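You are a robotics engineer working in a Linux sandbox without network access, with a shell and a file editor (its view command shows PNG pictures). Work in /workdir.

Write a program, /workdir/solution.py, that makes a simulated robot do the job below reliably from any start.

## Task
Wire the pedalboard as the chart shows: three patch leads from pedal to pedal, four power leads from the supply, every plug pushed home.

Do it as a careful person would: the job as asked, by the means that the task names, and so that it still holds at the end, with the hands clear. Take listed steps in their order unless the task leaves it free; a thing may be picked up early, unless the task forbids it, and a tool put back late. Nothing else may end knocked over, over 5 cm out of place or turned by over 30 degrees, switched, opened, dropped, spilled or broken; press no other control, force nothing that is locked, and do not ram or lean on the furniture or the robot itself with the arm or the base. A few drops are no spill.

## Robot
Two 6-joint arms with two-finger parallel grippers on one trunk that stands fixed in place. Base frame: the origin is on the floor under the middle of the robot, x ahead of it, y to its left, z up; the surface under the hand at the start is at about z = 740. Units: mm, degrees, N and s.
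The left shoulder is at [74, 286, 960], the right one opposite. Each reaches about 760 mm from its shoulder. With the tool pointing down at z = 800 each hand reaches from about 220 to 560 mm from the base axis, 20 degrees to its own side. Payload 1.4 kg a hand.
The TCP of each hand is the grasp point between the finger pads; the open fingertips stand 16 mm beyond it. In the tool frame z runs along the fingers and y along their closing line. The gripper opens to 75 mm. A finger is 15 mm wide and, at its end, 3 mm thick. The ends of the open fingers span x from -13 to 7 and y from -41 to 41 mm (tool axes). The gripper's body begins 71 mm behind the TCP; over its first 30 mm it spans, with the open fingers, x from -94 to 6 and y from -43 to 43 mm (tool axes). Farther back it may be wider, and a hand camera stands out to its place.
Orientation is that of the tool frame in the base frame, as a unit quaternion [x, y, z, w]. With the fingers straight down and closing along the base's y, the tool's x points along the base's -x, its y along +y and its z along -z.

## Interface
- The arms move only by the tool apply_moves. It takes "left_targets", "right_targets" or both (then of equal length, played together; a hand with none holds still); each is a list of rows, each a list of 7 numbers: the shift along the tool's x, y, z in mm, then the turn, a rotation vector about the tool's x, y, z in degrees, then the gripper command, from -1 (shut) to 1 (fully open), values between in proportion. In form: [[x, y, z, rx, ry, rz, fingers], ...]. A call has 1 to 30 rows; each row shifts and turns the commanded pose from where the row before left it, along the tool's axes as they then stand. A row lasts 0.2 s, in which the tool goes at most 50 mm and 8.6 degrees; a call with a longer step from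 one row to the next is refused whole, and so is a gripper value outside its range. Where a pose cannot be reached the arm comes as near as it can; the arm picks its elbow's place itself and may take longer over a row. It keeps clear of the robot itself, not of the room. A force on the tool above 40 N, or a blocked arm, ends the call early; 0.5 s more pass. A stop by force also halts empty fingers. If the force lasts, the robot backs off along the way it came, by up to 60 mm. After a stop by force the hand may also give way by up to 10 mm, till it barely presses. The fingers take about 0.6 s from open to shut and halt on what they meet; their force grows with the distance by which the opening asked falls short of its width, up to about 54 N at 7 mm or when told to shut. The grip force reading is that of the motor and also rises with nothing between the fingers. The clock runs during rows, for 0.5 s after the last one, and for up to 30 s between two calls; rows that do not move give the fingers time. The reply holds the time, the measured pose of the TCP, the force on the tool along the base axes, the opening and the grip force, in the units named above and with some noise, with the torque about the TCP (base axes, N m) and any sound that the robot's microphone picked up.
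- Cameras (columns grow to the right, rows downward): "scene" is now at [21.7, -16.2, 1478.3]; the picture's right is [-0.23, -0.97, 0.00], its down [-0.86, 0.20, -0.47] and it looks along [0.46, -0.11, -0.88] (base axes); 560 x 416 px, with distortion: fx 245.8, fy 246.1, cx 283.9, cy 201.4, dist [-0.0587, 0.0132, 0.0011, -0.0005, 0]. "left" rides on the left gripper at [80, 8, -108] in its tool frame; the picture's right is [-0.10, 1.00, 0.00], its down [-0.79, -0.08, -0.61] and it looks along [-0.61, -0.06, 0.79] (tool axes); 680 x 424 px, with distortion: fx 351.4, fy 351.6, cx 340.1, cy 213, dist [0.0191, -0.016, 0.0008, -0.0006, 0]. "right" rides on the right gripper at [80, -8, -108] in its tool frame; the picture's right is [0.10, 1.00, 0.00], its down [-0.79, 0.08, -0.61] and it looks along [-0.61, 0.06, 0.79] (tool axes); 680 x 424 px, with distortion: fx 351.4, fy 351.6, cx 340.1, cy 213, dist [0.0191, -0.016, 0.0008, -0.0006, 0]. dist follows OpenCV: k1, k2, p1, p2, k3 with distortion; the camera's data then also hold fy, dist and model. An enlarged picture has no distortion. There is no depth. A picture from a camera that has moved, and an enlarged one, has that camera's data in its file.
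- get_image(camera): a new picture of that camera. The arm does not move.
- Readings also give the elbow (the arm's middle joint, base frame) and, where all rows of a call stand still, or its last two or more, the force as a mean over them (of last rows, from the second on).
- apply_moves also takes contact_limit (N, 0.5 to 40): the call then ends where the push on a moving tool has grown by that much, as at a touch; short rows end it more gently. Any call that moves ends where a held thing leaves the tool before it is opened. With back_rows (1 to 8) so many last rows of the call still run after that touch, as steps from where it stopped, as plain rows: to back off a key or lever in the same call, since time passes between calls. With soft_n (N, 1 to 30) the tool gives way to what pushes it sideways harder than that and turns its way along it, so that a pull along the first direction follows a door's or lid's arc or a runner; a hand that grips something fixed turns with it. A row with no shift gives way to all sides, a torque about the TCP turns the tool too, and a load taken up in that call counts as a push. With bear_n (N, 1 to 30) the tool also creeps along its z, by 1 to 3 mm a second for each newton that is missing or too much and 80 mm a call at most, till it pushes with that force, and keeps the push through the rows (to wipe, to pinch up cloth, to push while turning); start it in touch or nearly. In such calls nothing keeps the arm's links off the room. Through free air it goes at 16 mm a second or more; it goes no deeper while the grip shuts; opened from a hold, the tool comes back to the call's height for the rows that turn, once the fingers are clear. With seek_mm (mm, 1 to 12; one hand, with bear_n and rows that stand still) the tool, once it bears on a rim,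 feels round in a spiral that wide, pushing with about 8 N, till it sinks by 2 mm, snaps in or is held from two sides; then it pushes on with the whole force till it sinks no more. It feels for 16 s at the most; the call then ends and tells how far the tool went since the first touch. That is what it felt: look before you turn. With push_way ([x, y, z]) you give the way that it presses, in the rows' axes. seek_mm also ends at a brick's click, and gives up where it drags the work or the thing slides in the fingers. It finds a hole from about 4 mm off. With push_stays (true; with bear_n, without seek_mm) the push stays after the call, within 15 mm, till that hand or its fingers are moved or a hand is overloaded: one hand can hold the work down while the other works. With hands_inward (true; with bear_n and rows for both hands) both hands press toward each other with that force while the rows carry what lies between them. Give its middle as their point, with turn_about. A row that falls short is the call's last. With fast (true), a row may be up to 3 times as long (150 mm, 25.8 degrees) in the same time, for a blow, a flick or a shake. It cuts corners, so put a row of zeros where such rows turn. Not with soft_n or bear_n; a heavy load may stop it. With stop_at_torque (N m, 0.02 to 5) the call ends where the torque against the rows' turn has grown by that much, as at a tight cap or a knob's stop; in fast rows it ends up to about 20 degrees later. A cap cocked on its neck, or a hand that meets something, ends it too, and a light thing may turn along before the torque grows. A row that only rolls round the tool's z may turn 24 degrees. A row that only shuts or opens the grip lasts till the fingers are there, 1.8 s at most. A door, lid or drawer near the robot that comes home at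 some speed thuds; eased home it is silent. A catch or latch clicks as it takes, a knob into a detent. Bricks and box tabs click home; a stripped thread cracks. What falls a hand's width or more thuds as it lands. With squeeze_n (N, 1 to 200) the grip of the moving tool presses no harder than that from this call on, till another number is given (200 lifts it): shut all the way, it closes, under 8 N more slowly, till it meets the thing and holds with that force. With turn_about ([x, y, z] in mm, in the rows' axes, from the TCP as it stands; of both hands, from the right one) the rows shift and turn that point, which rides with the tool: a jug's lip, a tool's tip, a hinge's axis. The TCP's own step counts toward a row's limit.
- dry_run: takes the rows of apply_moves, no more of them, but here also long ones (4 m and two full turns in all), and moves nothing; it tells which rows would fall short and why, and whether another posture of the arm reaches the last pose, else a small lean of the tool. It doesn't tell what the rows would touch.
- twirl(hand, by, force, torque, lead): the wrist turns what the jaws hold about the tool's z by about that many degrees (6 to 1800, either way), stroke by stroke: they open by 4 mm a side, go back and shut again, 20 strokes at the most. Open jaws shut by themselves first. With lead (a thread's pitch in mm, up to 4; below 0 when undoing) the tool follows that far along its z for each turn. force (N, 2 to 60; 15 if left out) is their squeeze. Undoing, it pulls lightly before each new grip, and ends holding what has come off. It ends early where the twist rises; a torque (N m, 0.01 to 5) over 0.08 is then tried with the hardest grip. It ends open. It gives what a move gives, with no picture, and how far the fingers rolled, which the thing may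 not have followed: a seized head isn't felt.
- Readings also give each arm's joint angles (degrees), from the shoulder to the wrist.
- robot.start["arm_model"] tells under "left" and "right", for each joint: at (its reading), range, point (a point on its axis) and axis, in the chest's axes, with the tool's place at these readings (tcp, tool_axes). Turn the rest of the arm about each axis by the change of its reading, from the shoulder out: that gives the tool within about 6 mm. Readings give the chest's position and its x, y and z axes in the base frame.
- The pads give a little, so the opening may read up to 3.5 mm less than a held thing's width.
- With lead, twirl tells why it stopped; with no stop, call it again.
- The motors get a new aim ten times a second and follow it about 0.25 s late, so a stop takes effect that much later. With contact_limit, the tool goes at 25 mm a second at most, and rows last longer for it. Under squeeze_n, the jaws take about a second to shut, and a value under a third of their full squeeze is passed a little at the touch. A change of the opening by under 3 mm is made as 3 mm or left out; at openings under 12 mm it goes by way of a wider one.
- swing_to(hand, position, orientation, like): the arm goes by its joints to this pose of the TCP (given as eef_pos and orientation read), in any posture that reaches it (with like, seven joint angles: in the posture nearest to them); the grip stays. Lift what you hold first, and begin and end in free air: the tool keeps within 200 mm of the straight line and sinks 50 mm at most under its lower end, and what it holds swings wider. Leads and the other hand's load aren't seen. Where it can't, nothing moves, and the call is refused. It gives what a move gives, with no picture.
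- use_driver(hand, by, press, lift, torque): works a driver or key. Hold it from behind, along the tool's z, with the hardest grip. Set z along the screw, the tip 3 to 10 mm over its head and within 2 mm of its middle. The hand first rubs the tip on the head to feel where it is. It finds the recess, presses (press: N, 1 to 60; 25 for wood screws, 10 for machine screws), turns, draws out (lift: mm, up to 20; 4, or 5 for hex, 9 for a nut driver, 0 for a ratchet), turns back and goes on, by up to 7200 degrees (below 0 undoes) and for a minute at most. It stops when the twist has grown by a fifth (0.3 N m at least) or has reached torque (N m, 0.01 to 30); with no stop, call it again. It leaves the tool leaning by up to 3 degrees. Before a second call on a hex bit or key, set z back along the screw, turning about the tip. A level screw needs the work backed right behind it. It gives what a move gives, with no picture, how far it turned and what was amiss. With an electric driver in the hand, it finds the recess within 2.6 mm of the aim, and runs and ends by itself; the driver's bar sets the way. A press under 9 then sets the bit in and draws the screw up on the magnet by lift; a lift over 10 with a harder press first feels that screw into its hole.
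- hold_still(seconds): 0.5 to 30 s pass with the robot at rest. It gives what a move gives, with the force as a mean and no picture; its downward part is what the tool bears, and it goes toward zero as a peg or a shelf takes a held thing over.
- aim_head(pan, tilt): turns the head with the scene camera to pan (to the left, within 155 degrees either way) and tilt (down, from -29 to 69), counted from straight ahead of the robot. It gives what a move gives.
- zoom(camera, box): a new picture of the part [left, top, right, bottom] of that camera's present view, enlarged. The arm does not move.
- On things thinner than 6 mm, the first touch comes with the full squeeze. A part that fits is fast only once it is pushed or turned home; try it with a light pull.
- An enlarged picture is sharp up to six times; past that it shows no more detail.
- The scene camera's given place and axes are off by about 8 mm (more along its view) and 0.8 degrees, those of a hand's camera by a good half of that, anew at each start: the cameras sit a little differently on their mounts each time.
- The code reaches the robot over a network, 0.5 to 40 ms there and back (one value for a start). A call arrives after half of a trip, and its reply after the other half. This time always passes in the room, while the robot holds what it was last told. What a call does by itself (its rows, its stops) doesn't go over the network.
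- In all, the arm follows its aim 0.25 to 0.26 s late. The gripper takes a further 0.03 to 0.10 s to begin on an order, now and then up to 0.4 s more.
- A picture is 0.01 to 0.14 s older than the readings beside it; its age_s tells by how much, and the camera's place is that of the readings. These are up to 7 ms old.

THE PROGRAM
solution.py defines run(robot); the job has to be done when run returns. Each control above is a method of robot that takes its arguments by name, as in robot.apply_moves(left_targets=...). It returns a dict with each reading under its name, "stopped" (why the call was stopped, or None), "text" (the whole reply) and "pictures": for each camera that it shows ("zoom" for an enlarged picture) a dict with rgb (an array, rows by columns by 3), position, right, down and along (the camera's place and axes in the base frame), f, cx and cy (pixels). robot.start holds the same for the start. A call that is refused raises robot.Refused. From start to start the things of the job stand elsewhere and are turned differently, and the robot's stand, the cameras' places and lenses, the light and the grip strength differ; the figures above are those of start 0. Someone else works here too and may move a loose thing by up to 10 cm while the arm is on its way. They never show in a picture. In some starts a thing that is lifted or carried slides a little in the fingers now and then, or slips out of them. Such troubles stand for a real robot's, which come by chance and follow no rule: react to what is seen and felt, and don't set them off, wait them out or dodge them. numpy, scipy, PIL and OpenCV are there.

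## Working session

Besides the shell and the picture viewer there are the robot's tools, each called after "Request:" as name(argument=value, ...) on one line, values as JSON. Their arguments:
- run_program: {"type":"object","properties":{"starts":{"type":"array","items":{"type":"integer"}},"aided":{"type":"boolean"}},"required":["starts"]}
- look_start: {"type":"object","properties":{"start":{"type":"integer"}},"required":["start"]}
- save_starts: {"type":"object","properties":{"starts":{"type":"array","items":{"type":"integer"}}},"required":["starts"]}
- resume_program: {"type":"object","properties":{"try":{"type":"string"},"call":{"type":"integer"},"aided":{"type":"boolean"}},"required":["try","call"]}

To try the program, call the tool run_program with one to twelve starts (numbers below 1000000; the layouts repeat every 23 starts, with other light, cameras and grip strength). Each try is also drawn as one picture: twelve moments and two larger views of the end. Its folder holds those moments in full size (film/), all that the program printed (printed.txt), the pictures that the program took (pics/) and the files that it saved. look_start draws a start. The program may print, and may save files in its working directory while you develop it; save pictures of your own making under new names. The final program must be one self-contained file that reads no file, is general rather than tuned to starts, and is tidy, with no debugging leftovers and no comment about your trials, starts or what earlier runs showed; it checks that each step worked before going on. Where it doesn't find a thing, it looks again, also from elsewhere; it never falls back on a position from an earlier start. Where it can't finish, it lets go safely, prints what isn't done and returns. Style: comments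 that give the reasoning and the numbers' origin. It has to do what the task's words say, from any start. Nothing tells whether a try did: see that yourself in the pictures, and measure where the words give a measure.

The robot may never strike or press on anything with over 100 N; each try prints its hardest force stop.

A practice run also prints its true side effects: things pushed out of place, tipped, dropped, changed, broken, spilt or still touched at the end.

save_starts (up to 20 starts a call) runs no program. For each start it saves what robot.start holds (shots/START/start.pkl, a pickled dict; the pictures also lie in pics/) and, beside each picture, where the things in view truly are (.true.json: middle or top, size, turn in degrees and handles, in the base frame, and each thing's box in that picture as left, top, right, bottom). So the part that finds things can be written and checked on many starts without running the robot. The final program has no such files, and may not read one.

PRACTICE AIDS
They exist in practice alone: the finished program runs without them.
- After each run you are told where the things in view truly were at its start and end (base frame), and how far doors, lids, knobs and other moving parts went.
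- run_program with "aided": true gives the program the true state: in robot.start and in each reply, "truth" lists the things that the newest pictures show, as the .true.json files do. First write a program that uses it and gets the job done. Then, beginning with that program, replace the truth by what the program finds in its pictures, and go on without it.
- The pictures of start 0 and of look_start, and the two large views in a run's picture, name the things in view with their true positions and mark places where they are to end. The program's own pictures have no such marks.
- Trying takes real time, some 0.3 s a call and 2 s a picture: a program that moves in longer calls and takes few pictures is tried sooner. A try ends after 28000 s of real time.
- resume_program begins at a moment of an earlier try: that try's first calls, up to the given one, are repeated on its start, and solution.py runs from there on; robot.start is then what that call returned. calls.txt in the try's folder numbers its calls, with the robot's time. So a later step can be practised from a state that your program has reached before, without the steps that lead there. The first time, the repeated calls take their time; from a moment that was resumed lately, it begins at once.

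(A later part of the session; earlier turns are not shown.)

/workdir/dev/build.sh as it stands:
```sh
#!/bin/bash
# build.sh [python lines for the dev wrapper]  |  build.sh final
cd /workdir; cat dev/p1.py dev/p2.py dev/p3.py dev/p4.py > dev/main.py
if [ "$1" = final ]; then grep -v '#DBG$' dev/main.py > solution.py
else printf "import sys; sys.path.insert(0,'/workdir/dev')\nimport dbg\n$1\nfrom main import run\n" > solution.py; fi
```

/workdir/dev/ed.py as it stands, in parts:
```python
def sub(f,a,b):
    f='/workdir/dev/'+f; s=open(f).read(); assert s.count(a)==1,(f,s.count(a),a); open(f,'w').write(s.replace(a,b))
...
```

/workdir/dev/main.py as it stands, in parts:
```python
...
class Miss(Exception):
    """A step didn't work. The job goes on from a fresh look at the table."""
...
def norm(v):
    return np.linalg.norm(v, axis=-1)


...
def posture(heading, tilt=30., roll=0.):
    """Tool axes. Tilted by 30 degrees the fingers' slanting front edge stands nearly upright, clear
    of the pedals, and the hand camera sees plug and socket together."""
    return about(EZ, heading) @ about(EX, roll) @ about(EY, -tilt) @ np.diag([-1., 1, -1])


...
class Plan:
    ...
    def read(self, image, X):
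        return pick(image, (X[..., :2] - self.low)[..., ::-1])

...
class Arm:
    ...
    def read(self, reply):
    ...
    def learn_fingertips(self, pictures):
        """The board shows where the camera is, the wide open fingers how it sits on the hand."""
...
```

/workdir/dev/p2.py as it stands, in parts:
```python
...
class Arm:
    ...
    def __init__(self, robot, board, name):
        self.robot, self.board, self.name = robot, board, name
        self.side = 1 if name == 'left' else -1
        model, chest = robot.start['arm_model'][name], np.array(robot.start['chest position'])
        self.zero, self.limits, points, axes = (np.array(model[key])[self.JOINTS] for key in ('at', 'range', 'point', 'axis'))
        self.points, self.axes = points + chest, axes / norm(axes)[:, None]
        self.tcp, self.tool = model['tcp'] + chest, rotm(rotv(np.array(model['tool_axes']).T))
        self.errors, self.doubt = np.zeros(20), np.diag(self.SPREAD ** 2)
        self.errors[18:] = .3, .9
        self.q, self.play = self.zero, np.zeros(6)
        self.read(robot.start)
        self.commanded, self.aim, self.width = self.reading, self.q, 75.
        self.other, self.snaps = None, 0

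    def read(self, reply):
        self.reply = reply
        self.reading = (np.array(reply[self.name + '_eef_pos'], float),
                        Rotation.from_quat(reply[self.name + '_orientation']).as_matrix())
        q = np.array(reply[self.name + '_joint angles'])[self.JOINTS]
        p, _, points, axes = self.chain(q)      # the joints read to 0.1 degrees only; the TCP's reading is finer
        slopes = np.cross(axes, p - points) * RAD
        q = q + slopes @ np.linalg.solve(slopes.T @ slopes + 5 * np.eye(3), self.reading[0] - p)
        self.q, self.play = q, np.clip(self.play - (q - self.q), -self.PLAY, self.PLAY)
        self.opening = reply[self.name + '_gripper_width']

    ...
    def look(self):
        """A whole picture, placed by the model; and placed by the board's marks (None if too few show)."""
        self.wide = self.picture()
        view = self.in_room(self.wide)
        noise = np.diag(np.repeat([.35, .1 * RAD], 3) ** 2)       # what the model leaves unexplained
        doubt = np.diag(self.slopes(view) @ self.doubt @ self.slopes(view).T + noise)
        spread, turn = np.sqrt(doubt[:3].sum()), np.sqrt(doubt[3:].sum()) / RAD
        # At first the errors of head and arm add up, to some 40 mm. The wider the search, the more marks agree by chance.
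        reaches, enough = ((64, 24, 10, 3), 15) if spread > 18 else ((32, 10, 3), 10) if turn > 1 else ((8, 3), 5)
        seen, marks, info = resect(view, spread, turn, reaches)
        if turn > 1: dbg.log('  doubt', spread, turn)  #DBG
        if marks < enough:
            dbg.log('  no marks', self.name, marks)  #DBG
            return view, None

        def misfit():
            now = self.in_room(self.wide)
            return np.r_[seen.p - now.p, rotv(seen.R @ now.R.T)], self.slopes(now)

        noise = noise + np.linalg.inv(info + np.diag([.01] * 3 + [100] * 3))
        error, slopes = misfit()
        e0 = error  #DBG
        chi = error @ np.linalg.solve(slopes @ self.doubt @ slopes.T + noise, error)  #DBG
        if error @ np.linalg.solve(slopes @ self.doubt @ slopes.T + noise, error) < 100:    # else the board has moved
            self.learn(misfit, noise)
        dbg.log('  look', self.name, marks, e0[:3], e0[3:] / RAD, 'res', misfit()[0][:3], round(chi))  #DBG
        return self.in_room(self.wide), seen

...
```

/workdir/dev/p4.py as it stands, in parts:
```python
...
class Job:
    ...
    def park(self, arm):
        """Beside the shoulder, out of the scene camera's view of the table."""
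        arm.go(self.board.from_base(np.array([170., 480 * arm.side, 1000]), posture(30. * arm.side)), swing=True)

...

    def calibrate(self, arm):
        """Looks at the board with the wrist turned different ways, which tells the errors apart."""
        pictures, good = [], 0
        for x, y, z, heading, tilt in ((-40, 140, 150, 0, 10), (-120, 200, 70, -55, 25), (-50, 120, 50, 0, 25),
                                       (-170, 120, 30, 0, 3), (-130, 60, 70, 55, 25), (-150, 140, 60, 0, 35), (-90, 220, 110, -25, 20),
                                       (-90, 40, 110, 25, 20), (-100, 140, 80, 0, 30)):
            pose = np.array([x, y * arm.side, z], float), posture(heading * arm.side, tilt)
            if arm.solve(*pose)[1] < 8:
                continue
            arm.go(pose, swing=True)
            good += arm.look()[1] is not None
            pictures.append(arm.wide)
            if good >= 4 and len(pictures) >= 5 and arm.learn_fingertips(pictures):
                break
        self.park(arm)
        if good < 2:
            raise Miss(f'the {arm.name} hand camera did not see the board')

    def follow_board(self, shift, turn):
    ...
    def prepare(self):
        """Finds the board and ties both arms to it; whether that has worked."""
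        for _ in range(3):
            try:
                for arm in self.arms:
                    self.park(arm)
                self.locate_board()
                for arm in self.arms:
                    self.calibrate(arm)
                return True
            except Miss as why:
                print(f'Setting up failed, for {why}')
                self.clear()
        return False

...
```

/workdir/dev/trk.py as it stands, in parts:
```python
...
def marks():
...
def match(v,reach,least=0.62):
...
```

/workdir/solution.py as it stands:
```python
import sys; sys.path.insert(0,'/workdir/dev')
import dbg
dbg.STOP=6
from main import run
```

```bash
cd /workdir/dev; cat > st.py <<'E'
import glob,re,numpy as np,collections
rows=collections.defaultdict(list); later=[]
for f in sorted(glob.glob('/workdir/runs/0[4-6]*_start*/log.txt')):
    t=open(f).read()
    if not t.startswith('board'): continue
    cal,_,rest=t.partition('== round')
    n={'left':0,'right':0}
    for l in cal.split('\n'):
        m=re.match(r'  look (\w+) (\d+) \[(.*?)\] \[(.*?)\] res \[(.*?)\] (\d+)',l)
        if m:
            rows[n[m[1]]].append((int(m[2]),np.linalg.norm(np.array(m[3].split(),float)),np.linalg.norm(np.array(m[4].split(),float)),int(m[6]),f[14:26])); n[m[1]]+=1
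        m=re.match(r'  no marks (\w+) (\d+)',l)
        if m: rows[n[m[1]]].append((-int(m[2]),0,0,0,f[14:26])); n[m[1]]+=1
    for l in rest.split('\n'):
        m=re.match(r'  look (\w+) (\d+) \[(.*?)\] \[(.*?)\] res \[(.*?)\] (\d+)',l)
        if m: later.append((int(m[2]),np.linalg.norm(np.array(m[3].split(),float)),np.linalg.norm(np.array(m[4].split(),float)),int(m[6]),f[14:26]))
np.set_printoptions(precision=1,suppress=True)
for k in sorted(rows):
    a=np.array([r[:4] for r in rows[k]]); g=a[a[:,0]>0]
    print(k,len(a),'fail',(a[:,0]<=0).sum(),'marks',np.percentile(g[:,0],[0,2,10,50]) if len(g) else '','shift',np.percentile(g[:,1],[50,90,98,100]) if len(g) else '','turn',np.percentile(g[:,2],[50,90,100]) if len(g) else '','chi',np.percentile(g[:,3],[50,90,98,100]) if len(g) else '')
a=np.array([r[:4] for r in later]); print('later',len(a),np.percentile(a[:,0],[0,2,10,50]),np.percentile(a[:,1],[50,90,99,99.9,100]),np.percentile(a[:,3],[50,90,99,99.9,100]))
print([r for r in later if r[3]>60][:40])
print([r for k in rows for r in rows[k] if r[3]>35 or (k in(1,2) and r[0]<14)])
E
python st.py
```

```text
0 168 fail 4 marks [26. 27. 32. 35.] shift [12.4 20.1 28.4 39.4] turn [3.1 4.7 6.6] chi [ 2.  5.  7. 11.]
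1 168 fail 11 marks [ 7.  22.1 24.6 28. ] shift [ 4.6  8.1 11.6 18.6] turn [0.5 0.8 4.8] chi [ 3.  6.  8. 16.]
2 168 fail 0 marks [ 7.   8.  11.4 28. ] shift [2.2 3.3 4.4 7.4] turn [0.2 0.5 0.9] chi [ 5.  11.  15.7 89. ]
3 168 fail 1 marks [ 5.  6.  7. 10.] shift [1.7 2.6 3.3 3.8] turn [0.2 0.4 0.8] chi [ 5.  10.  13.7 19. ]
4 168 fail 1 marks [19. 19. 20. 23.] shift [1.2 2.1 4.  4.8] turn [0.2 0.4 1.2] chi [ 3.  6.  9. 22.]
5 3 fail 0 marks [23.  23.2 23.8 27. ] shift [0.5 1.7 1.9 1.9] turn [0.1 0.4 0.4] chi [ 1.  13.  15.4 16. ]
6 1 fail 1 marks  shift  turn  chi 
7 1 fail 1 marks  shift  turn  chi 
8 1 fail 0 marks [30. 30. 30. 30.] shift [1.2 1.2 1.2 1.2] turn [0.1 0.1 0.1] chi [5. 5. 5. 5.]
later 3788 [ 5.  5.  8. 17.] [0.5 1.1 2.2 3.6 4. ] [  3.    8.   17.   47.1 117. ]
[(21, np.float64(3.9673668849754744), np.float64(0.3741657386773941), 117, '058_start328'), (14, np.float64(3.1416556144810017), np.float64(0.45825756949558405), 74, '058_start333')]
[(0, 0, 0, 0, '047_start43/'), (0, 0, 0, 0, '047_start43/'), (0, 0, 0, 0, '053_start211'), (0, 0, 0, 0, '053_start217'), (0, 0, 0, 0, '054_start220'), (0, 0, 0, 0, '055_start299'), (0, 0, 0, 0, '055_start318'), (0, 0, 0, 0, '055_start319'), (0, 0, 0, 0, '058_start323'), (12, np.float64(10.340696301506973), np.float64(0.5385164807134505), 6, '058_start324'), (0, 0, 0, 0, '063_start403'), (0, 0, 0, 0, '063_start411'), (7, np.float64(15.876397576276554), np.float64(0.7211102550927979), 16, '065_start419'), (12, np.float64(1.5394804318340654), np.float64(0.4), 1, '042_start0/l'), (9, np.float64(1.7663521732655694), np.float64(0.7280109889280517), 2, '046_start11/'), (8, np.float64(0.24494897427831783), np.float64(0.7071067811865476), 5, '047_start30/'), (7, np.float64(2.7513632984395207), np.float64(0.8485281374238571), 3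, '047_start34/'), (9, np.float64(3.258834147360065), np.float64(0.6557438524302001), 10, '049_start32/'), (8, np.float64(1.4628738838327793), np.float64(0.469041575982343), 5, '049_start37/'), (9, np.float64(0.8306623862918074), np.float64(0.5385164807134504), 1, '049_start57/'), (9, np.float64(1.2206555615733703), np.float64(0.28284271247461906), 2, '053_start207'), (9, np.float64(4.465422712353221), np.float64(0.5744562646538028), 13, '053_start215'), (12, np.float64(1.5297058540778354), np.float64(0.6403124237432849), 4, '053_start216'), (10, np.float64(3.036445290137795), np.float64(0.6782329983125268), 4, '053_start218'), (10, np.float64(0.6708203932499369), np.float64(0.4242640687119285), 3, '054_start228'), (8, np.float64(1.705872210923198), np.float64(0.7280109889280517), 4, '054_start241'), (10, np.float64(2.345207879911715), np.float64(0.33166247903553997), 2, '055_start299'), (10, np.float64(0.9433981132056605), np.float64(0.5385164807134505), 4, '055_start308'), (8, np.float64(1.1224972160321824), np.float64(0.6403124237432849), 3, '055_start310'), (9, np.float64(2.0149441679609885), np.float64(0.33166247903553997), 2, '058_start322'), (10, np.float64(1.5811388300841898), np.float64(0.7071067811865476), 6, '058_start333'), (8, np.float64(0.9899494936611666), np.float64(0.5744562646538028), 3, '063_start402'), (30, np.float64(7.443117626371358), np.float64(0.6782329983125268), 89, '065_start419')]
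```

```bash
cd /workdir/dev; cat ed.py; cat > e.py <<'E'
from ed import sub
sub('p2.py',"""        self.errors, self.doubt = np.zeros(20), np.diag(self.SPREAD ** 2)
        self.errors[18:] = .3, .9
        self.q, self.play""","""        self.forget()
        self.q, self.play""")
sub('p2.py',"""    def read(self, reply):
""","""    def forget(self):
        \"\"\"Back to the robot's own figures; of the errors only the wrist's usual flexes are known.\"\"\"
        self.errors, self.doubt = np.r_[np.zeros(18), .3, .9], np.diag(self.SPREAD ** 2)

    def read(self, reply):
""")
sub('p2.py',"""        # At first the errors of head and arm add up, to some 40 mm. The wider the search, the more marks agree by chance.
        reaches, enough = ((64, 24, 10, 3), 15) if spread > 18 else ((32, 10, 3), 10) if turn > 1 else ((8, 3), 5)
""","""        # At first the errors of head and arm add up, to some 40 mm. The search has to reach well past the
        # doubt, or it settles on other letters; but the wider it is, the more marks agree by chance.
        reaches, enough = ((64, 24, 10, 3), 15) if spread > 18 else ((32, 10, 3), 10) if spread > 3 or turn > 1 else ((8, 3), 5)
""")
sub('p2.py',"""        if turn > 1: dbg.log('  doubt', spread, turn)  #DBG""","""        if turn > 1 or spread > 2: dbg.log('  doubt', spread, turn)  #DBG""")
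E
python e.py; ./build.sh "dbg.STOP=0"
```

```text
def sub(f,a,b):
    f='/workdir/dev/'+f; s=open(f).read(); assert s.count(a)==1,(f,s.count(a),a); open(f,'w').write(s.replace(a,b))
def between(f,a,b,new):
    f='/workdir/dev/'+f; s=open(f).read(); assert s.count(a)==1,(f,s.count(a),a); i=s.index(a); j=s.index(b,i) if b else len(s); open(f,'w').write(s[:i]+new+s[j:])
```

Request:
run_program(starts=[419,403,411,407])

```text
start 419: the program ran to its end; ended at 54 s after 27 calls; force stops 0; side effects: none; picture: runs/066_start419/film.png
truly, at the start (base frame, mm): orange patch lead middle [316.0, 221.0, 743.0]; orange patch plug middle [312.0, 324.0, 746.0], turned -157.0 degrees; orange patch plug middle [320.0, 118.0, 746.0], turned -157.0 degrees; orange patch lead middle [305.0, -167.0, 743.0]; orange patch plug middle [314.0, -64.0, 746.0], turned -164.0 degrees; orange patch plug middle [297.0, -269.0, 746.0], turned -164.0 degrees; blue patch lead middle [265.0, -20.0, 743.0]; blue patch plug middle [271.0, 160.0, 746.0], turned -164.0 degrees; blue patch plug middle [260.0, -199.0, 746.0], turned -163.0 degrees; black power lead middle [395.0, 71.0, 742.0]; black power plug middle [354.0, 218.0, 745.0], turned -155.0 degrees; black power plug middle [435.0, -76.0, 745.0], turned -155.0 degrees; white power lead middle [409.0, -201.0, 743.0]; white power plug middle [359.0, -105.0, 745.0], turned 17.0 degrees; white power plug middle [457.0, -296.0, 745.0], turned -136.0 degrees; white power lead middle [438.0, 231.0, 742.0]
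truly, at the end (base frame, mm): orange patch lead middle [316.0, 221.0, 743.0]; orange patch plug middle [312.0, 324.0, 746.0], turned -157.0 degrees; orange patch plug middle [320.0, 118.0, 746.0], turned -157.0 degrees; orange patch lead middle [305.0, -167.0, 743.0]; orange patch plug middle [314.0, -64.0, 746.0], turned -164.0 degrees; orange patch plug middle [297.0, -269.0, 746.0], turned -164.0 degrees; blue patch lead middle [265.0, -20.0, 743.0]; blue patch plug middle [271.0, 160.0, 746.0], turned -164.0 degrees; blue patch plug middle [260.0, -199.0, 746.0], turned -163.0 degrees; black power lead middle [395.0, 71.0, 742.0]; black power plug middle [354.0, 218.0, 745.0], turned -155.0 degrees; black power plug middle [435.0, -76.0, 745.0], turned -155.0 degrees; white power lead middle [409.0, -201.0, 743.0]; white power plug middle [359.0, -105.0, 745.0], turned 17.0 degrees; white power plug middle [457.0, -296.0, 745.0], turned -136.0 degrees; white power lead middle [438.0, 231.0, 742.0]
Stopped: debug stop
Not done: DRIVE OUT, PHASE IN, PHASE OUT, DELAY IN, DELAY OUT, REVERB IN, DRIVE 9V, supply 1, PHASE 9V, supply 2, supply 3, DELAY 9V, supply 4, REVERB 9V
calls 27 real 43

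start 403: the program ran to its end; ended at 52 s after 27 calls; force stops 0; side effects: none; picture: runs/066_start403/film.png
truly, at the start (base frame, mm): orange patch lead middle [268.0, 303.0, 743.0]; orange patch plug middle [257.0, 405.0, 746.0], turned -153.0 degrees; orange patch plug middle [279.0, 200.0, 746.0], turned -153.0 degrees; orange patch lead middle [261.0, -47.0, 743.0]; orange patch plug middle [280.0, 54.0, 746.0], turned -170.0 degrees; orange patch plug middle [242.0, -148.0, 746.0], turned -170.0 degrees; blue patch lead middle [218.0, 216.0, 743.0]; blue patch plug middle [216.0, 396.0, 746.0], turned -161.0 degrees; blue patch plug middle [220.0, 36.0, 746.0], turned -161.0 degrees; black power lead middle [324.0, 257.0, 742.0]; black power plug middle [316.0, 409.0, 745.0], turned -167.0 degrees; black power plug middle [336.0, 105.0, 745.0], turned -166.0 degrees; white power lead middle [324.0, -59.0, 742.0]; white power plug middle [324.0, 50.0, 745.0], turned -167.0 degrees; white power plug middle [324.0, -168.0, 745.0], turned -168.0 degrees; white power lead middle [356.0, 329.0, 742.0]
truly, at the end (base frame, mm): orange patch lead middle [268.0, 303.0, 743.0]; orange patch plug middle [257.0, 405.0, 746.0], turned -153.0 degrees; orange patch plug middle [279.0, 200.0, 746.0], turned -153.0 degrees; orange patch lead middle [261.0, -47.0, 743.0]; orange patch plug middle [280.0, 54.0, 746.0], turned -170.0 degrees; orange patch plug middle [242.0, -148.0, 746.0], turned -170.0 degrees; blue patch lead middle [218.0, 216.0, 743.0]; blue patch plug middle [216.0, 396.0, 746.0], turned -161.0 degrees; blue patch plug middle [220.0, 36.0, 746.0], turned -161.0 degrees; black power lead middle [324.0, 257.0, 742.0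]; black power plug middle [316.0, 409.0, 745.0], turned -167.0 degrees; black power plug middle [336.0, 105.0, 745.0], turned -166.0 degrees; white power lead middle [324.0, -59.0, 742.0]; white power plug middle [324.0, 50.0, 745.0], turned -167.0 degrees; white power plug middle [324.0, -168.0, 745.0], turned -168.0 degrees; white power lead middle [356.0, 329.0, 742.0]
Stopped: debug stop
Not done: DRIVE OUT, PHASE IN, PHASE OUT, DELAY IN, DELAY OUT, REVERB IN, DRIVE 9V, supply 1, PHASE 9V, supply 2, supply 3, DELAY 9V, supply 4, REVERB 9V
calls 27 real 44

start 411: the program ran to its end; ended at 54 s after 27 calls; force stops 0; side effects: none; picture: runs/066_start411/film.png
truly, at the start (base frame, mm): orange patch lead middle [299.0, 186.0, 743.0]; orange patch plug middle [312.0, 288.0, 746.0], turned -166.0 degrees; orange patch plug middle [287.0, 84.0, 746.0], turned -166.0 degrees; orange patch lead middle [298.0, -113.0, 743.0]; orange patch plug middle [298.0, -10.0, 746.0], turned -159.0 degrees; orange patch plug middle [298.0, -216.0, 746.0], turned -159.0 degrees; blue patch lead middle [270.0, 72.0, 743.0]; blue patch plug middle [276.0, 252.0, 746.0], turned -164.0 degrees; blue patch plug middle [265.0, -108.0, 746.0], turned -163.0 degrees; black power lead middle [358.0, 169.0, 742.0]; black power plug middle [362.0, 321.0, 745.0], turned -172.0 degrees; black power plug middle [353.0, 17.0, 745.0], turned -171.0 degrees; white power lead middle [348.0, -159.0, 742.0]; white power plug middle [365.0, -51.0, 745.0], turned -176.0 degrees; white power plug middle [330.0, -266.0, 745.0], turned -177.0 degrees; white power lead middle [430.0, 212.0, 742.0]
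truly, at the end (base frame, mm): orange patch lead middle [299.0, 186.0, 743.0]; orange patch plug middle [312.0, 288.0, 746.0], turned -166.0 degrees; orange patch plug middle [287.0, 84.0, 746.0], turned -166.0 degrees; orange patch lead middle [298.0, -113.0, 743.0]; orange patch plug middle [298.0, -10.0, 746.0], turned -159.0 degrees; orange patch plug middle [298.0, -216.0, 746.0], turned -159.0 degrees; blue patch lead middle [270.0, 72.0, 743.0]; blue patch plug middle [276.0, 252.0, 746.0], turned -164.0 degrees; blue patch plug middle [265.0, -108.0, 746.0], turned -163.0 degrees; black power lead middle [358.0, 169.0, 742.0]; black power plug middle [362.0, 321.0, 745.0], turned -172.0 degrees; black power plug middle [353.0, 17.0, 745.0], turned -171.0 degrees; white power lead middle [348.0, -159.0, 742.0]; white power plug middle [365.0, -51.0, 745.0], turned -176.0 degrees; white power plug middle [330.0, -266.0, 745.0], turned -177.0 degrees; white power lead middle [430.0, 212.0, 742.0]
Stopped: debug stop
Not done: DRIVE OUT, PHASE IN, PHASE OUT, DELAY IN, DELAY OUT, REVERB IN, DRIVE 9V, supply 1, PHASE 9V, supply 2, supply 3, DELAY 9V, supply 4, REVERB 9V
calls 27 real 45

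start 407: the program ran to its end; ended at 52 s after 27 calls; force stops 0; side effects: none; picture: runs/066_start407/film.png
truly, at the start (base frame, mm): orange patch lead middle [241.0, 179.0, 743.0]; orange patch plug middle [234.0, 282.0, 746.0], turned -155.0 degrees; orange patch plug middle [248.0, 76.0, 746.0], turned -156.0 degrees; orange patch lead middle [265.0, -208.0, 743.0]; orange patch plug middle [263.0, -105.0, 746.0], turned -158.0 degrees; orange patch plug middle [266.0, -311.0, 746.0], turned -158.0 degrees; blue patch lead middle [217.0, -63.0, 743.0]; blue patch plug middle [208.0, 117.0, 746.0], turned -159.0 degrees; blue patch plug middle [226.0, -242.0, 746.0], turned -158.0 degrees; black power lead middle [302.0, 143.0, 742.0]; black power plug middle [275.0, 293.0, 745.0], turned -160.0 degrees; black power plug middle [328.0, -7.0, 745.0], turned -160.0 degrees; white power lead middle [329.0, -243.0, 742.0]; white power plug middle [323.0, -134.0, 745.0], turned -164.0 degrees; white power plug middle [335.0, -352.0, 745.0], turned -165.0 degrees; white power lead middle [360.0, 185.0, 742.0]
truly, at the end (base frame, mm): orange patch lead middle [241.0, 179.0, 743.0]; orange patch plug middle [234.0, 282.0, 746.0], turned -155.0 degrees; orange patch plug middle [248.0, 76.0, 746.0], turned -156.0 degrees; orange patch lead middle [265.0, -208.0, 743.0]; orange patch plug middle [263.0, -105.0, 746.0], turned -158.0 degrees; orange patch plug middle [266.0, -311.0, 746.0], turned -158.0 degrees; blue patch lead middle [217.0, -63.0, 743.0]; blue patch plug middle [208.0, 117.0, 746.0], turned -159.0 degrees; blue patch plug middle [226.0, -242.0, 746.0], turned -158.0 degrees; black power lead middle [302.0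, 143.0, 742.0]; black power plug middle [275.0, 293.0, 745.0], turned -160.0 degrees; black power plug middle [328.0, -7.0, 745.0], turned -160.0 degrees; white power lead middle [329.0, -243.0, 742.0]; white power plug middle [323.0, -134.0, 745.0], turned -164.0 degrees; white power plug middle [335.0, -352.0, 745.0], turned -165.0 degrees; white power lead middle [360.0, 185.0, 742.0]
Stopped: debug stop
Not done: DRIVE OUT, PHASE IN, PHASE OUT, DELAY IN, DELAY OUT, REVERB IN, DRIVE 9V, supply 1, PHASE 9V, supply 2, supply 3, DELAY 9V, supply 4, REVERB 9V
calls 27 real 44
```

```bash
cd /workdir/runs; for s in 419 403 411 407; do echo "## $s"; cut -c1-150 066_start$s/log.txt; done
```

```text
## 419
board 53
  doubt 26.59 5.18
  look left 37 [0.0 11.3 11.7] [-0.4 2.8 0.9] res [0.0 0.0 0.0] 2
  doubt 7.30 0.85
  look left 28 [4.9 9.5 -4.0] [-0.3 -0.4 0.1] res [-0.3 0.1 -0.4] 9
  doubt 2.51 0.41
  look left 29 [-0.6 1.5 -1.4] [0.4 -0.0 -0.0] res [-0.3 0.2 -0.7] 6
  look left 10 [2.0 -1.2 0.1] [0.1 -0.0 0.4] res [-0.5 -0.8 0.8] 8
  look left 23 [1.2 -0.9 -0.2] [0.1 -0.1 -0.0] res [0.4 -0.2 0.1] 2
  tips left [0.6 -2.3 1.3 -2.8] [0.0 0.0 0.2 -0.1] [8.6 2.0 -7.9 -0.2 -0.1 -0.0] [8.2 1.4 -9.2 -0.1 -0.1 -0.3]
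  doubt 26.80 5.18
  look right 39 [10.6 -1.4 8.5] [0.1 2.3 3.6] res [0.1 0.0 0.0] 3
  doubt 7.29 0.78
  look right 28 [2.4 -5.4 -2.1] [0.3 -0.2 -0.0] res [-0.2 -0.0 -0.3] 3
  doubt 2.46 0.41
  look right 28 [0.9 -1.8 -0.7] [-0.7 0.1 -0.1] res [0.1 -0.3 0.0] 10
  look right 10 [3.2 1.8 -0.2] [-0.0 -0.3 -0.1] res [0.4 0.4 0.4] 16
  look right 22 [0.8 -0.8 -0.6] [0.1 -0.1 -0.1] res [0.0 0.1 -0.8] 2
  tips right [0.4 -6.0 1.6 -5.0] [0.2 -0.3 0.1 0.1] [3.8 0.9 -4.4 0.1 -0.4 -0.1] [2.6 0.7 -6.9 0.1 -0.4 0.1]
== round 1 call 27 t 53.90 real 43.45
END calls 27 t 53.90 real 43.45 cpu 5.67
## 403
board 53
  doubt 26.09 5.18
  look left 33 [0.8 -2.2 -3.9] [1.1 -0.9 3.0] res [-0.0 -0.0 -0.0] 1
  doubt 7.25 1.00
  look left 27 [0.6 6.1 -2.8] [-1.0 0.3 0.0] res [-0.2 0.0 -0.4] 5
  doubt 2.37 0.37
  look left 29 [0.5 0.4 -0.1] [0.1 -0.1 0.0] res [-0.0 0.1 -0.0] 1
  look left 12 [-0.5 0.5 0.7] [0.2 -0.0 -0.0] res [0.2 0.1 0.5] 2
  look left 21 [1.6 0.1 0.1] [0.1 -0.1 -0.0] res [0.5 -0.1 0.5] 3
  tips left [0.6 1.4 0.2 2.3] [0.0 -0.1 0.1 0.2] [4.7 -3.0 1.8 -0.1 -0.7 -0.0] [5.0 -3.1 2.7 -0.2 -0.7 0.1]
  doubt 26.93 5.18
  look right 34 [4.6 14.3 1.5] [-0.3 0.9 -2.7] res [0.0 0.0 0.0] 2
  doubt 7.62 0.80
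  look right 28 [4.6 -10.1 -2.9] [0.2 0.1 0.1] res [-0.2 -0.1 -0.5] 5
  doubt 2.10 0.40
  look right 30 [1.6 -0.5 -0.3] [-0.4 0.0 -0.0] res [0.1 -0.1 0.0] 3
  look right 12 [2.0 1.1 -0.9] [-0.2 -0.1 -0.2] res [-0.1 0.5 -0.2] 7
  look right 40 [-0.2 0.3 0.2] [0.1 -0.0 -0.0] res [-0.2 0.2 0.0] 1
  tips right [-1.1 -2.3 -4.4 -1.5] [0.6 -0.2 -0.8 0.1] [7.2 1.9 -3.9 0.1 -0.3 0.0] [5.8 3.3 -2.9 0.2 -0.3 0.5]
== round 1 call 27 t 52.50 real 44.22
END calls 27 t 52.50 real 44.22 cpu 5.95
## 411
board 53
  doubt 26.51 5.18
  look left 35 [-6.4 15.0 8.5] [-2.2 2.2 3.0] res [0.0 0.0 0.0] 4
  doubt 7.24 0.84
  look left 28 [1.1 10.1 -1.9] [-0.2 0.1 0.1] res [-0.0 0.1 0.0] 5
  doubt 2.34 0.44
  look left 27 [0.3 1.6 -0.4] [0.0 -0.1 -0.0] res [-0.1 0.2 -0.3] 3
  look left 10 [2.5 -0.8 -0.3] [0.1 -0.1 0.2] res [0.2 -0.3 0.4] 7
  look left 23 [-0.2 -0.1 0.7] [0.1 -0.1 -0.1] res [0.2 0.0 0.7] 1
  tips left [-1.3 -2.1 -2.5 -2.0] [0.3 0.0 -0.8 -0.2] [5.7 0.0 -6.1 0.1 -0.0 -0.1] [4.9 0.7 -6.5 0.1 -0.1 0.1]
  doubt 26.69 5.18
  look right 40 [-5.9 7.2 4.8] [-1.9 -0.8 5.4] res [-0.0 0.0 -0.0] 5
  doubt 6.93 0.83
  look right 26 [1.3 -0.5 0.1] [0.1 -0.7 -0.2] res [-0.1 -0.0 -0.0] 3
  doubt 2.40 0.37
  look right 26 [-0.5 -1.6 -0.3] [-0.3 0.1 -0.1] res [0.1 -0.3 0.1] 6
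  look right 8 [1.8 0.8 -0.1] [-0.1 -0.2 -0.1] res [-0.1 0.3 0.3] 5
  look right 21 [0.8 1.1 -0.3] [0.1 -0.2 0.1] res [0.2 0.2 -0.1] 4
  tips right [0.3 -3.3 -0.8 -4.1] [0.6 0.0 -0.5 -0.3] [3.1 -1.6 -5.0 0.1 -0.2 -0.1] [2.0 -1.4 -5.9 0.1 -0.2 -0.2]
== round 1 call 27 t 54.00 real 45.44
END calls 27 t 54.00 real 45.44 cpu 5.77
## 407
board 53
  doubt 26.46 5.18
  look left 33 [30.2 0.2 -1.2] [-0.4 -1.8 -0.2] res [0.1 -0.0 0.0] 4
  doubt 7.51 0.78
  look left 31 [4.1 2.2 -0.8] [-0.1 0.2 0.0] res [0.1 0.0 0.1] 1
  doubt 2.19 0.39
  look left 27 [0.7 3.2 -0.8] [0.5 -0.2 -0.3] res [-0.2 0.4 -0.6] 19
  look left 6 [2.2 -0.8 0.0] [0.2 -0.2 0.3] res [-0.2 -0.6 0.8] 11
  look left 36 [-0.2 -0.4 0.1] [-0.1 -0.0 0.1] res [-0.1 -0.3 0.0] 2
  tips left [1.1 0.9 0.1 -0.6] [0.1 0.3 -0.1 -0.2] [-2.1 3.3 -1.3 0.3 -0.5 -0.0] [-2.2 3.0 -1.0 0.3 -0.6 -0.4]
  doubt 26.39 5.18
  look right 33 [38.8 -5.6 3.0] [-0.5 2.9 0.7] res [0.2 0.0 0.1] 11
  doubt 7.67 0.88
  look right 29 [0.4 0.3 -3.6] [0.3 -0.2 -0.2] res [-0.1 0.0 -0.2] 3
  doubt 2.47 0.40
  look right 29 [2.0 -1.3 -0.4] [-0.5 0.1 0.1] res [0.2 -0.3 0.1] 9
  look right 10 [1.8 0.8 -0.4] [-0.1 -0.1 -0.1] res [-0.0 0.4 0.2] 5
  look right 23 [2.1 0.3 -1.1] [-0.1 -0.2 0.1] res [0.3 0.1 -0.4] 6
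  tips right [1.7 -4.1 0.3 -5.1] [0.7 -0.1 -0.6 -0.2] [-2.7 2.6 1.5 -0.1 -0.3 -0.0] [-4.3 2.3 0.6 -0.1 -0.3 -0.2]
== round 1 call 27 t 52.00 real 43.68
END calls 27 t 52.00 real 43.68 cpu 5.71
```

```bash
cd /workdir/dev; cat > e.py <<'E'
from ed import sub
sub('p4.py','''    def calibrate(self, arm):
        """Looks at the board with the wrist turned different ways, which tells the errors apart."""
        pictures, good = [], 0
''','''    def calibrate(self, arm, higher):
        """Looks at the board with the wrist turned different ways, which tells the errors apart. One
        false look would send the fingers into the table; then they don't show where the model has
        them, and later looks miss the marks."""
        arm.forget()
        pictures, good, proven = [], 0, False
''')
sub('p4.py',"np.array([x, y * arm.side, z], float), posture(heading * arm.side, tilt)","np.array([x, y * arm.side, z + higher], float), posture(heading * arm.side, tilt)")
sub('p4.py','''            if good >= 4 and len(pictures) >= 5 and arm.learn_fingertips(pictures):
                break
        self.park(arm)
        if good < 2:
            raise Miss(f'the {arm.name} hand camera did not see the board')
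''','''            if proven := good >= 4 and len(pictures) >= 5 and arm.learn_fingertips(pictures):
                break
        self.park(arm)
        if not proven and good < max(len(pictures) - 1, 4):
            raise Miss(f'the {arm.name} hand camera\\'s pictures do not agree')
''')
sub('p4.py','''        """Finds the board and ties both arms to it; whether that has worked."""
        for _ in range(3):
''','''        """Finds the board and ties both arms to it; whether that has worked."""
        for higher in (0, 15, 30):      # other places give other pictures
''')
sub('p4.py',"self.calibrate(arm)","self.calibrate(arm, higher)")
E
python e.py; ./build.sh "dbg.STOP=70"
```

```text
(no output)
```

Request:
run_program(starts=[419,416,424,425,426,427,428,429])

```text
start 419: the program ran to its end; ended at 1223 s after 802 calls; force stops 2, the hardest at 40 N; side effects: none; picture: runs/067_start419/film.png
truly, at the start (base frame, mm): orange patch lead middle [316.0, 221.0, 743.0]; orange patch plug middle [312.0, 324.0, 746.0], turned -157.0 degrees; orange patch plug middle [320.0, 118.0, 746.0], turned -157.0 degrees; orange patch lead middle [305.0, -167.0, 743.0]; orange patch plug middle [314.0, -64.0, 746.0], turned -164.0 degrees; orange patch plug middle [297.0, -269.0, 746.0], turned -164.0 degrees; blue patch lead middle [265.0, -20.0, 743.0]; blue patch plug middle [271.0, 160.0, 746.0], turned -164.0 degrees; blue patch plug middle [260.0, -199.0, 746.0], turned -163.0 degrees; black power lead middle [395.0, 71.0, 742.0]; black power plug middle [354.0, 218.0, 745.0], turned -155.0 degrees; black power plug middle [435.0, -76.0, 745.0], turned -155.0 degrees; white power lead middle [409.0, -201.0, 743.0]; white power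 plug middle [359.0, -105.0, 745.0], turned 17.0 degrees; white power plug middle [457.0, -296.0, 745.0], turned -136.0 degrees; white power lead middle [438.0, 231.0, 742.0]
truly, at the end (base frame, mm): orange patch lead middle [458.0, 236.0, 776.0]; orange patch plug middle [523.0, 250.0, 781.0], turned 74.0 degrees; orange patch plug middle [521.0, 205.0, 781.0], turned -99.0 degrees; orange patch lead middle [439.0, -140.0, 774.0]; orange patch plug middle [503.0, -130.0, 781.0], turned -92.0 degrees; orange patch plug middle [501.0, -174.0, 781.0], turned 97.0 degrees; blue patch lead middle [429.0, 52.0, 767.0]; blue patch plug middle [518.0, 144.0, 781.0], turned -69.0 degrees; blue patch plug middle [507.0, -68.0, 781.0], turned -176.0 degrees; black power lead middle [449.0, 194.0, 773.0]; black power plug middle [517.0, 281.0, 781.0], turned -115.0 degrees; black power plug middle [507.0, 83.0, 781.0], turned -87.0 degrees; white power lead middle [449.0, -29.0, 774.0]; white power plug middle [498.0, -99.0, 781.0], turned 66.0 degrees; white power plug middle [504.0, 23.0, 781.0], turned 88.0 degrees; white power lead middle [456.0, 123.0, 779.0]
All seven leads are in.
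calls 802 real 2207

start 416: the program ran to its end; ended at 1196 s after 838 calls; force stops 0; side effects: none; picture: runs/067_start416/film.png
truly, at the start (base frame, mm): orange patch lead middle [235.0, 128.0, 743.0]; orange patch plug middle [205.0, 226.0, 746.0], turned -142.0 degrees; orange patch plug middle [266.0, 29.0, 746.0], turned -142.0 degrees; orange patch lead middle [234.0, -231.0, 747.0]; orange patch plug middle [257.0, -131.0, 746.0], turned 168.0 degrees; orange patch plug middle [218.0, -333.0, 747.0], turned -14.0 degrees; blue patch lead middle [237.0, -167.0, 743.0]; blue patch plug middle [217.0, 12.0, 746.0], turned -156.0 degrees; blue patch plug middle [256.0, -346.0, 746.0], turned -158.0 degrees; black power lead middle [347.0, -5.0, 742.0]; black power plug middle [327.0, 146.0, 745.0], turned -163.0 degrees; black power plug middle [366.0, -156.0, 745.0], turned -165.0 degrees; white power lead middle [330.0, -181.0, 742.0]; white power plug middle [328.0, -72.0, 745.0], turned -166.0 degrees; white power plug middle [332.0, -290.0, 745.0], turned -167.0 degrees; white power lead middle [371.0, 137.0, 742.0]
truly, at the end (base frame, mm): orange patch lead middle [339.0, 143.0, 768.0]; orange patch plug middle [399.0, 154.0, 781.0], turned -79.0 degrees; orange patch plug middle [398.0, 109.0, 781.0], turned 91.0 degrees; orange patch lead middle [331.0, -242.0, 775.0]; orange patch plug middle [394.0, -226.0, 781.0], turned 84.0 degrees; orange patch plug middle [394.0, -271.0, 781.0], turned 90.0 degrees; blue patch lead middle [312.0, -48.0, 767.0]; blue patch plug middle [398.0, 47.0, 781.0], turned -80.0 degrees; blue patch plug middle [395.0, -164.0, 781.0], turned -97.0 degrees; black power lead middle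 [327.0, 96.0, 774.0]; black power plug middle [392.0, 184.0, 781.0], turned -12.0 degrees; black power plug middle [390.0, -13.0, 781.0], turned -101.0 degrees; white power lead middle [335.0, -128.0, 774.0]; white power plug middle [388.0, -195.0, 781.0], turned 74.0 degrees; white power plug middle [389.0, -74.0, 781.0], turned 90.0 degrees; white power lead middle [339.0, 18.0, 783.0]
All seven leads are in.
calls 838 real 2198

start 424: the program ran to its end; ended at 1537 s after 940 calls; force stops 0; side effects: none; picture: runs/067_start424/film.png
truly, at the start (base frame, mm): orange patch lead middle [315.0, 180.0, 745.0]; orange patch plug middle [317.0, 283.0, 746.0], turned -11.0 degrees; orange patch plug middle [314.0, 77.0, 747.0], turned -133.0 degrees; orange patch lead middle [277.0, -186.0, 749.0]; orange patch plug middle [244.0, -89.0, 746.0], turned -141.0 degrees; orange patch plug middle [310.0, -284.0, 746.0], turned -65.0 degrees; blue patch lead middle [272.0, -11.0, 743.0]; blue patch plug middle [271.0, 169.0, 746.0], turned -162.0 degrees; blue patch plug middle [273.0, -191.0, 746.0], turned -152.0 degrees; black power lead middle [331.0, 101.0, 742.0]; black power plug middle [348.0, 252.0, 745.0], turned -47.0 degrees; black power plug middle [313.0, -50.0, 745.0], turned -175.0 degrees; white power lead middle [338.0, -251.0, 742.0]; white power plug middle [333.0, -142.0, 745.0], turned -164.0 degrees; white power plug middle [343.0, -359.0, 745.0], turned -166.0 degrees; white power lead middle [370.0, 133.0, 742.0]
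truly, at the end (base frame, mm): orange patch lead middle [427.0, 161.0, 775.0]; orange patch plug middle [493.0, 172.0, 781.0], turned 74.0 degrees; orange patch plug middle [489.0, 128.0, 781.0], turned -99.0 degrees; orange patch lead middle [396.0, -234.0, 778.0]; orange patch plug middle [456.0, -251.0, 781.0], turned 86.0 degrees; orange patch plug middle [460.0, -207.0, 781.0], turned 84.0 degrees; blue patch lead middle [392.0, -22.0, 767.0]; blue patch plug middle [484.0, 66.0, 781.0], turned -82.0 degrees; blue patch plug middle [465.0, -145.0, 781.0], turned 118.0 degrees; black power lead middle [416.0, 119.0, 774.0]; black power plug middle [488.0, 203.0, 781.0], turned -165.0 degrees; black power plug middle [470.0, 6.0, 782.0], turned -88.0 degrees; white power lead middle [408.0, -105.0, 776.0]; white power plug middle [455.0, -175.0, 781.0], turned -11.0 degrees; white power plug middle [466.0, -54.0, 781.0], turned 85.0 degrees; white power lead middle [425.0, 44.0, 783.0]
All seven leads are in.
calls 940 real 2709

start 425: the program ran to its end; ended at 1286 s after 839 calls; force stops 0; side effects: none; picture: runs/067_start425/film.png
truly, at the start (base frame, mm): orange patch lead middle [364.0, 171.0, 745.0]; orange patch plug middle [336.0, 270.0, 746.0], turned 8.0 degrees; orange patch plug middle [394.0, 72.0, 747.0], turned -123.0 degrees; orange patch lead middle [360.0, -116.0, 743.0]; orange patch plug middle [352.0, -14.0, 746.0], turned -155.0 degrees; orange patch plug middle [367.0, -219.0, 746.0], turned -155.0 degrees; blue patch lead middle [294.0, -38.0, 743.0]; blue patch plug middle [295.0, 141.0, 746.0], turned -162.0 degrees; blue patch plug middle [293.0, -218.0, 746.0], turned -162.0 degrees; black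 power lead middle [395.0, 96.0, 742.0]; black power plug middle [403.0, 247.0, 745.0], turned -173.0 degrees; black power plug middle [386.0, -56.0, 745.0], turned -175.0 degrees; white power lead middle [402.0, -240.0, 742.0]; white power plug middle [411.0, -131.0, 745.0], turned -172.0 degrees; white power plug middle [393.0, -348.0, 745.0], turned -173.0 degrees; white power lead middle [491.0, 179.0, 742.0]
truly, at the end (base frame, mm): orange patch lead middle [442.0, 111.0, 776.0]; orange patch plug middle [502.0, 129.0, 781.0], turned -81.0 degrees; orange patch plug middle [509.0, 85.0, 781.0], turned 111.0 degrees; orange patch lead middle [499.0, -270.0, 775.0]; orange patch plug middle [560.0, -247.0, 781.0], turned 90.0 degrees; orange patch plug middle [567.0, -290.0, 781.0], turned 113.0 degrees; blue patch lead middle [450.0, -85.0, 766.0]; blue patch plug middle [518.0, 24.0, 781.0], turned -58.0 degrees; blue patch plug middle [551.0, -186.0, 781.0], turned -153.0 degrees; black power lead middle [444.0, 53.0, 780.0]; black power plug middle [490.0, 158.0, 781.0], turned 1.0 degrees; black power plug middle [520.0, -38.0, 782.0], turned -82.0 degrees; white power lead middle [486.0, -160.0, 775.0]; white power plug middle [548.0, -217.0, 781.0], turned 79.0 degrees; white power plug middle [530.0, -97.0, 781.0], turned 99.0 degrees; white power lead middle [463.0, -9.0, 778.0]
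All seven leads are in.
calls 839 real 2389

start 426: the program ran to its end; ended at 1281 s after 861 calls; force stops 1, the hardest at 40 N; side effects: none; picture: runs/067_start426/film.png
truly, at the start (base frame, mm): orange patch lead middle [268.0, 303.0, 743.0]; orange patch plug middle [257.0, 405.0, 746.0], turned -153.0 degrees; orange patch plug middle [279.0, 200.0, 746.0], turned -153.0 degrees; orange patch lead middle [261.0, -47.0, 743.0]; orange patch plug middle [280.0, 54.0, 746.0], turned -170.0 degrees; orange patch plug middle [242.0, -148.0, 746.0], turned -170.0 degrees; blue patch lead middle [218.0, 216.0, 743.0]; blue patch plug middle [216.0, 396.0, 746.0], turned -161.0 degrees; blue patch plug middle [220.0, 36.0, 746.0], turned -161.0 degrees; black power lead middle [324.0, 257.0, 742.0]; black power plug middle [316.0, 409.0, 745.0], turned -167.0 degrees; black power plug middle [336.0, 105.0, 745.0], turned -166.0 degrees; white power lead middle [324.0, -59.0, 742.0]; white power plug middle [324.0, 50.0, 745.0], turned -167.0 degrees; white power plug middle [324.0, -168.0, 745.0], turned -168.0 degrees; white power lead middle [356.0, 329.0, 742.0]
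truly, at the end (base frame, mm): orange patch lead middle [348.0, -32.0, 774.0]; orange patch plug middle [413.0, -23.0, 781.0], turned -89.0 degrees; orange patch plug middle [410.0, -67.0, 781.0], turned 96.0 degrees; orange patch lead middle [370.0, 347.0, 774.0]; orange patch plug middle [432.0, 312.0, 781.0], turned -70.0 degrees; orange patch plug middle [434.0, 357.0, 781.0], turned 90.0 degrees; blue patch lead middle [339.0, 159.0, 766.0]; blue patch plug middle [428.0, 250.0, 781.0], turned -80.0 degrees; blue patch plug middle [416.0, 39.0, 781.0], turned 114.0 degrees; black power lead middle [358.0, 300.0, 774.0]; black power plug middle [418.0, 190.0, 781.0], turned 16.0 degrees; black power plug middle [429.0, 388.0, 781.0], turned 88.0 degrees; white power lead middle [357.0, 77.0, 775.0]; white power plug middle [414.0, 130.0, 781.0], turned -91.0 degrees; white power plug middle [407.0, 8.0, 781.0], turned 149.0 degrees; white power lead middle [368.0, 231.0, 780.0]
Once more, for stopped in row 2 (left hand): the force on the tool passed its limit at 40 N (the readings are from after the stop); the commanded pose is now the measured one
Once more, for out of the left arm's reach
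Once more, for the left arm fell short
All seven leads are in.
calls 861 real 2250

start 427: the program ran to its end; ended at 1145 s after 764 calls; force stops 0; side effects: none; picture: runs/067_start427/film.png
truly, at the start (base frame, mm): orange patch lead middle [285.0, 314.0, 743.0]; orange patch plug middle [265.0, 416.0, 746.0], turned -148.0 degrees; orange patch plug middle [304.0, 213.0, 746.0], turned -149.0 degrees; orange patch lead middle [297.0, -72.0, 743.0]; orange patch plug middle [317.0, 29.0, 746.0], turned -170.0 degrees; orange patch plug middle [277.0, -173.0, 746.0], turned -171.0 degrees; blue patch lead middle [264.0, 119.0, 743.0]; blue patch plug middle [261.0, 298.0, 746.0], turned -161.0 degrees; blue patch plug middle [268.0, -61.0, 746.0], turned -160.0 degrees; black power lead middle [393.0, 193.0, 745.0]; black power plug middle [363.0, 341.0, 745.0], turned -119.0 degrees; black power plug middle [444.0, 48.0, 745.0], turned -167.0 degrees; white power lead middle [371.0, -77.0, 742.0]; white power plug middle [377.0, 31.0, 745.0], turned -170.0 degrees; white power plug middle [365.0, -186.0, 745.0], turned -172.0 degrees; white power lead middle [425.0, 310.0, 742.0]
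truly, at the end (base frame, mm): orange patch lead middle [408.0, -66.0, 774.0]; orange patch plug middle [472.0, -51.0, 781.0], turned 79.0 degrees; orange patch plug middle [472.0, -96.0, 781.0], turned 98.0 degrees; orange patch lead middle [409.0, 312.0, 776.0]; orange patch plug middle [474.0, 328.0, 781.0], turned 76.0 degrees; orange patch plug middle [474.0, 284.0, 781.0], turned -92.0 degrees; blue patch lead middle [389.0, 126.0, 766.0]; blue patch plug middle [474.0, 222.0, 781.0], turned -54.0 degrees; blue patch plug middle [472.0, 10.0, 781.0], turned 175.0 degrees; black power lead middle [402.0, 271.0, 773.0]; black power plug middle [466.0, 161.0, 781.0], turned 84.0 degrees; black power plug middle [467.0, 359.0, 781.0], turned -152.0 degrees; white power lead middle [413.0, 47.0, 776.0]; white power plug middle [466.0, 101.0, 781.0], turned -91.0 degrees; white power plug middle [465.0, -20.0, 781.0], turned 87.0 degrees; white power lead middle [415.0, 201.0, 777.0]
All seven leads are in.
calls 764 real 2019

start 428: the program ran to its end; ended at 1258 s after 851 calls; force stops 1, the hardest at 40 N; side effects: none; picture: runs/067_start428/film.png
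truly, at the start (base frame, mm): orange patch lead middle [350.0, 329.0, 743.0]; orange patch plug middle [357.0, 432.0, 746.0], turned -163.0 degrees; orange patch plug middle [343.0, 226.0, 746.0], turned -163.0 degrees; orange patch lead middle [373.0, -1.0, 743.0]; orange patch plug middle [376.0, 102.0, 746.0], turned -161.0 degrees; orange patch plug middle [370.0, -104.0, 746.0], turned -161.0 degrees; blue patch lead middle [299.0, 128.0, 743.0]; blue patch plug middle [293.0, 308.0, 746.0], turned -160.0 degrees; blue patch plug middle [305.0, -52.0, 746.0], turned -159.0 degrees; black power lead middle [428.0, 290.0, 742.0]; black power plug middle [433.0, 442.0, 745.0], turned -172.0 degrees; black power plug middle [423.0, 138.0, 745.0], turned -171.0 degrees; white power lead middle [411.0, -64.0, 742.0]; white power plug middle [411.0, 45.0, 745.0], turned -167.0 degrees; white power plug middle [411.0, -173.0, 745.0], turned -168.0 degrees; white power lead middle [467.0, 332.0, 742.0]
truly, at the end (base frame, mm): orange patch lead middle [484.0, 309.0, 775.0]; orange patch plug middle [549.0, 318.0, 781.0], turned -93.0 degrees; orange patch plug middle [546.0, 274.0, 781.0], turned 97.0 degrees; orange patch lead middle [455.0, -70.0, 774.0]; orange patch plug middle [520.0, -61.0, 781.0], turned -93.0 degrees; orange patch plug middle [517.0, -105.0, 781.0], turned 112.0 degrees; blue patch lead middle [450.0, 123.0, 767.0]; blue patch plug middle [541.0, 212.0, 781.0], turned -53.0 degrees; blue patch plug middle [525.0, 1.0, 781.0], turned 111.0 degrees; black power lead middle [451.0, -23.0, 776.0]; black power plug middle [522.0, 62.0, 781.0], turned 131.0 degrees; black power plug middle [507.0, -135.0, 781.0], turned -88.0 degrees; white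 power lead middle [467.0, 41.0, 775.0]; white power plug middle [515.0, -29.0, 781.0], turned -17.0 degrees; white power plug middle [524.0, 92.0, 781.0], turned 73.0 degrees; white power lead middle [479.0, 194.0, 777.0]
All seven leads are in.
calls 851 real 2148

start 429: the program ran to its end; ended at 1181 s after 798 calls; force stops 0; side effects: none; picture: runs/067_start429/film.png
truly, at the start (base frame, mm): orange patch lead middle [371.0, 220.0, 743.0]; orange patch plug middle [359.0, 323.0, 746.0], turned -152.0 degrees; orange patch plug middle [383.0, 118.0, 746.0], turned -153.0 degrees; orange patch lead middle [370.0, -129.0, 743.0]; orange patch plug middle [368.0, -26.0, 746.0], turned -158.0 degrees; orange patch plug middle [372.0, -232.0, 746.0], turned -158.0 degrees; blue patch lead middle [296.0, -37.0, 743.0]; blue patch plug middle [307.0, 142.0, 746.0], turned -165.0 degrees; blue patch plug middle [286.0, -217.0, 746.0], turned -165.0 degrees; black power lead middle [402.0, 158.0, 742.0]; black power plug middle [399.0, 310.0, 745.0], turned -169.0 degrees; black power plug middle [406.0, 6.0, 745.0], turned -168.0 degrees; white power lead middle [420.0, -201.0, 742.0]; white power plug middle [421.0, -92.0, 745.0], turned -167.0 degrees; white power plug middle [420.0, -310.0, 745.0], turned -168.0 degrees; white power lead middle [463.0, 230.0, 742.0]
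truly, at the end (base frame, mm): orange patch lead middle [441.0, 207.0, 776.0]; orange patch plug middle [502.0, 224.0, 781.0], turned -84.0 degrees; orange patch plug middle [507.0, 179.0, 781.0], turned 107.0 degrees; orange patch lead middle [482.0, -175.0, 774.0]; orange patch plug middle [544.0, -154.0, 781.0], turned -83.0 degrees; orange patch plug middle [549.0, -198.0, 781.0], turned 107.0 degrees; blue patch lead middle [440.0, 12.0, 766.0]; blue patch plug middle [513.0, 118.0, 781.0], turned -80.0 degrees; blue patch plug middle [537.0, -93.0, 781.0], turned 133.0 degrees; black power lead middle [437.0, 156.0, 771.0]; black power plug middle [513.0, 57.0, 781.0], turned 108.0 degrees; black power plug middle [491.0, 253.0, 781.0], turned -97.0 degrees; white power lead middle [473.0, -64.0, 776.0]; white power plug middle [520.0, -3.0, 781.0], turned -83.0 degrees; white power plug middle [533.0, -124.0, 781.0], turned -95.0 degrees; white power lead middle [457.0, 89.0, 776.0]
All seven leads are in.
calls 798 real 2128
```

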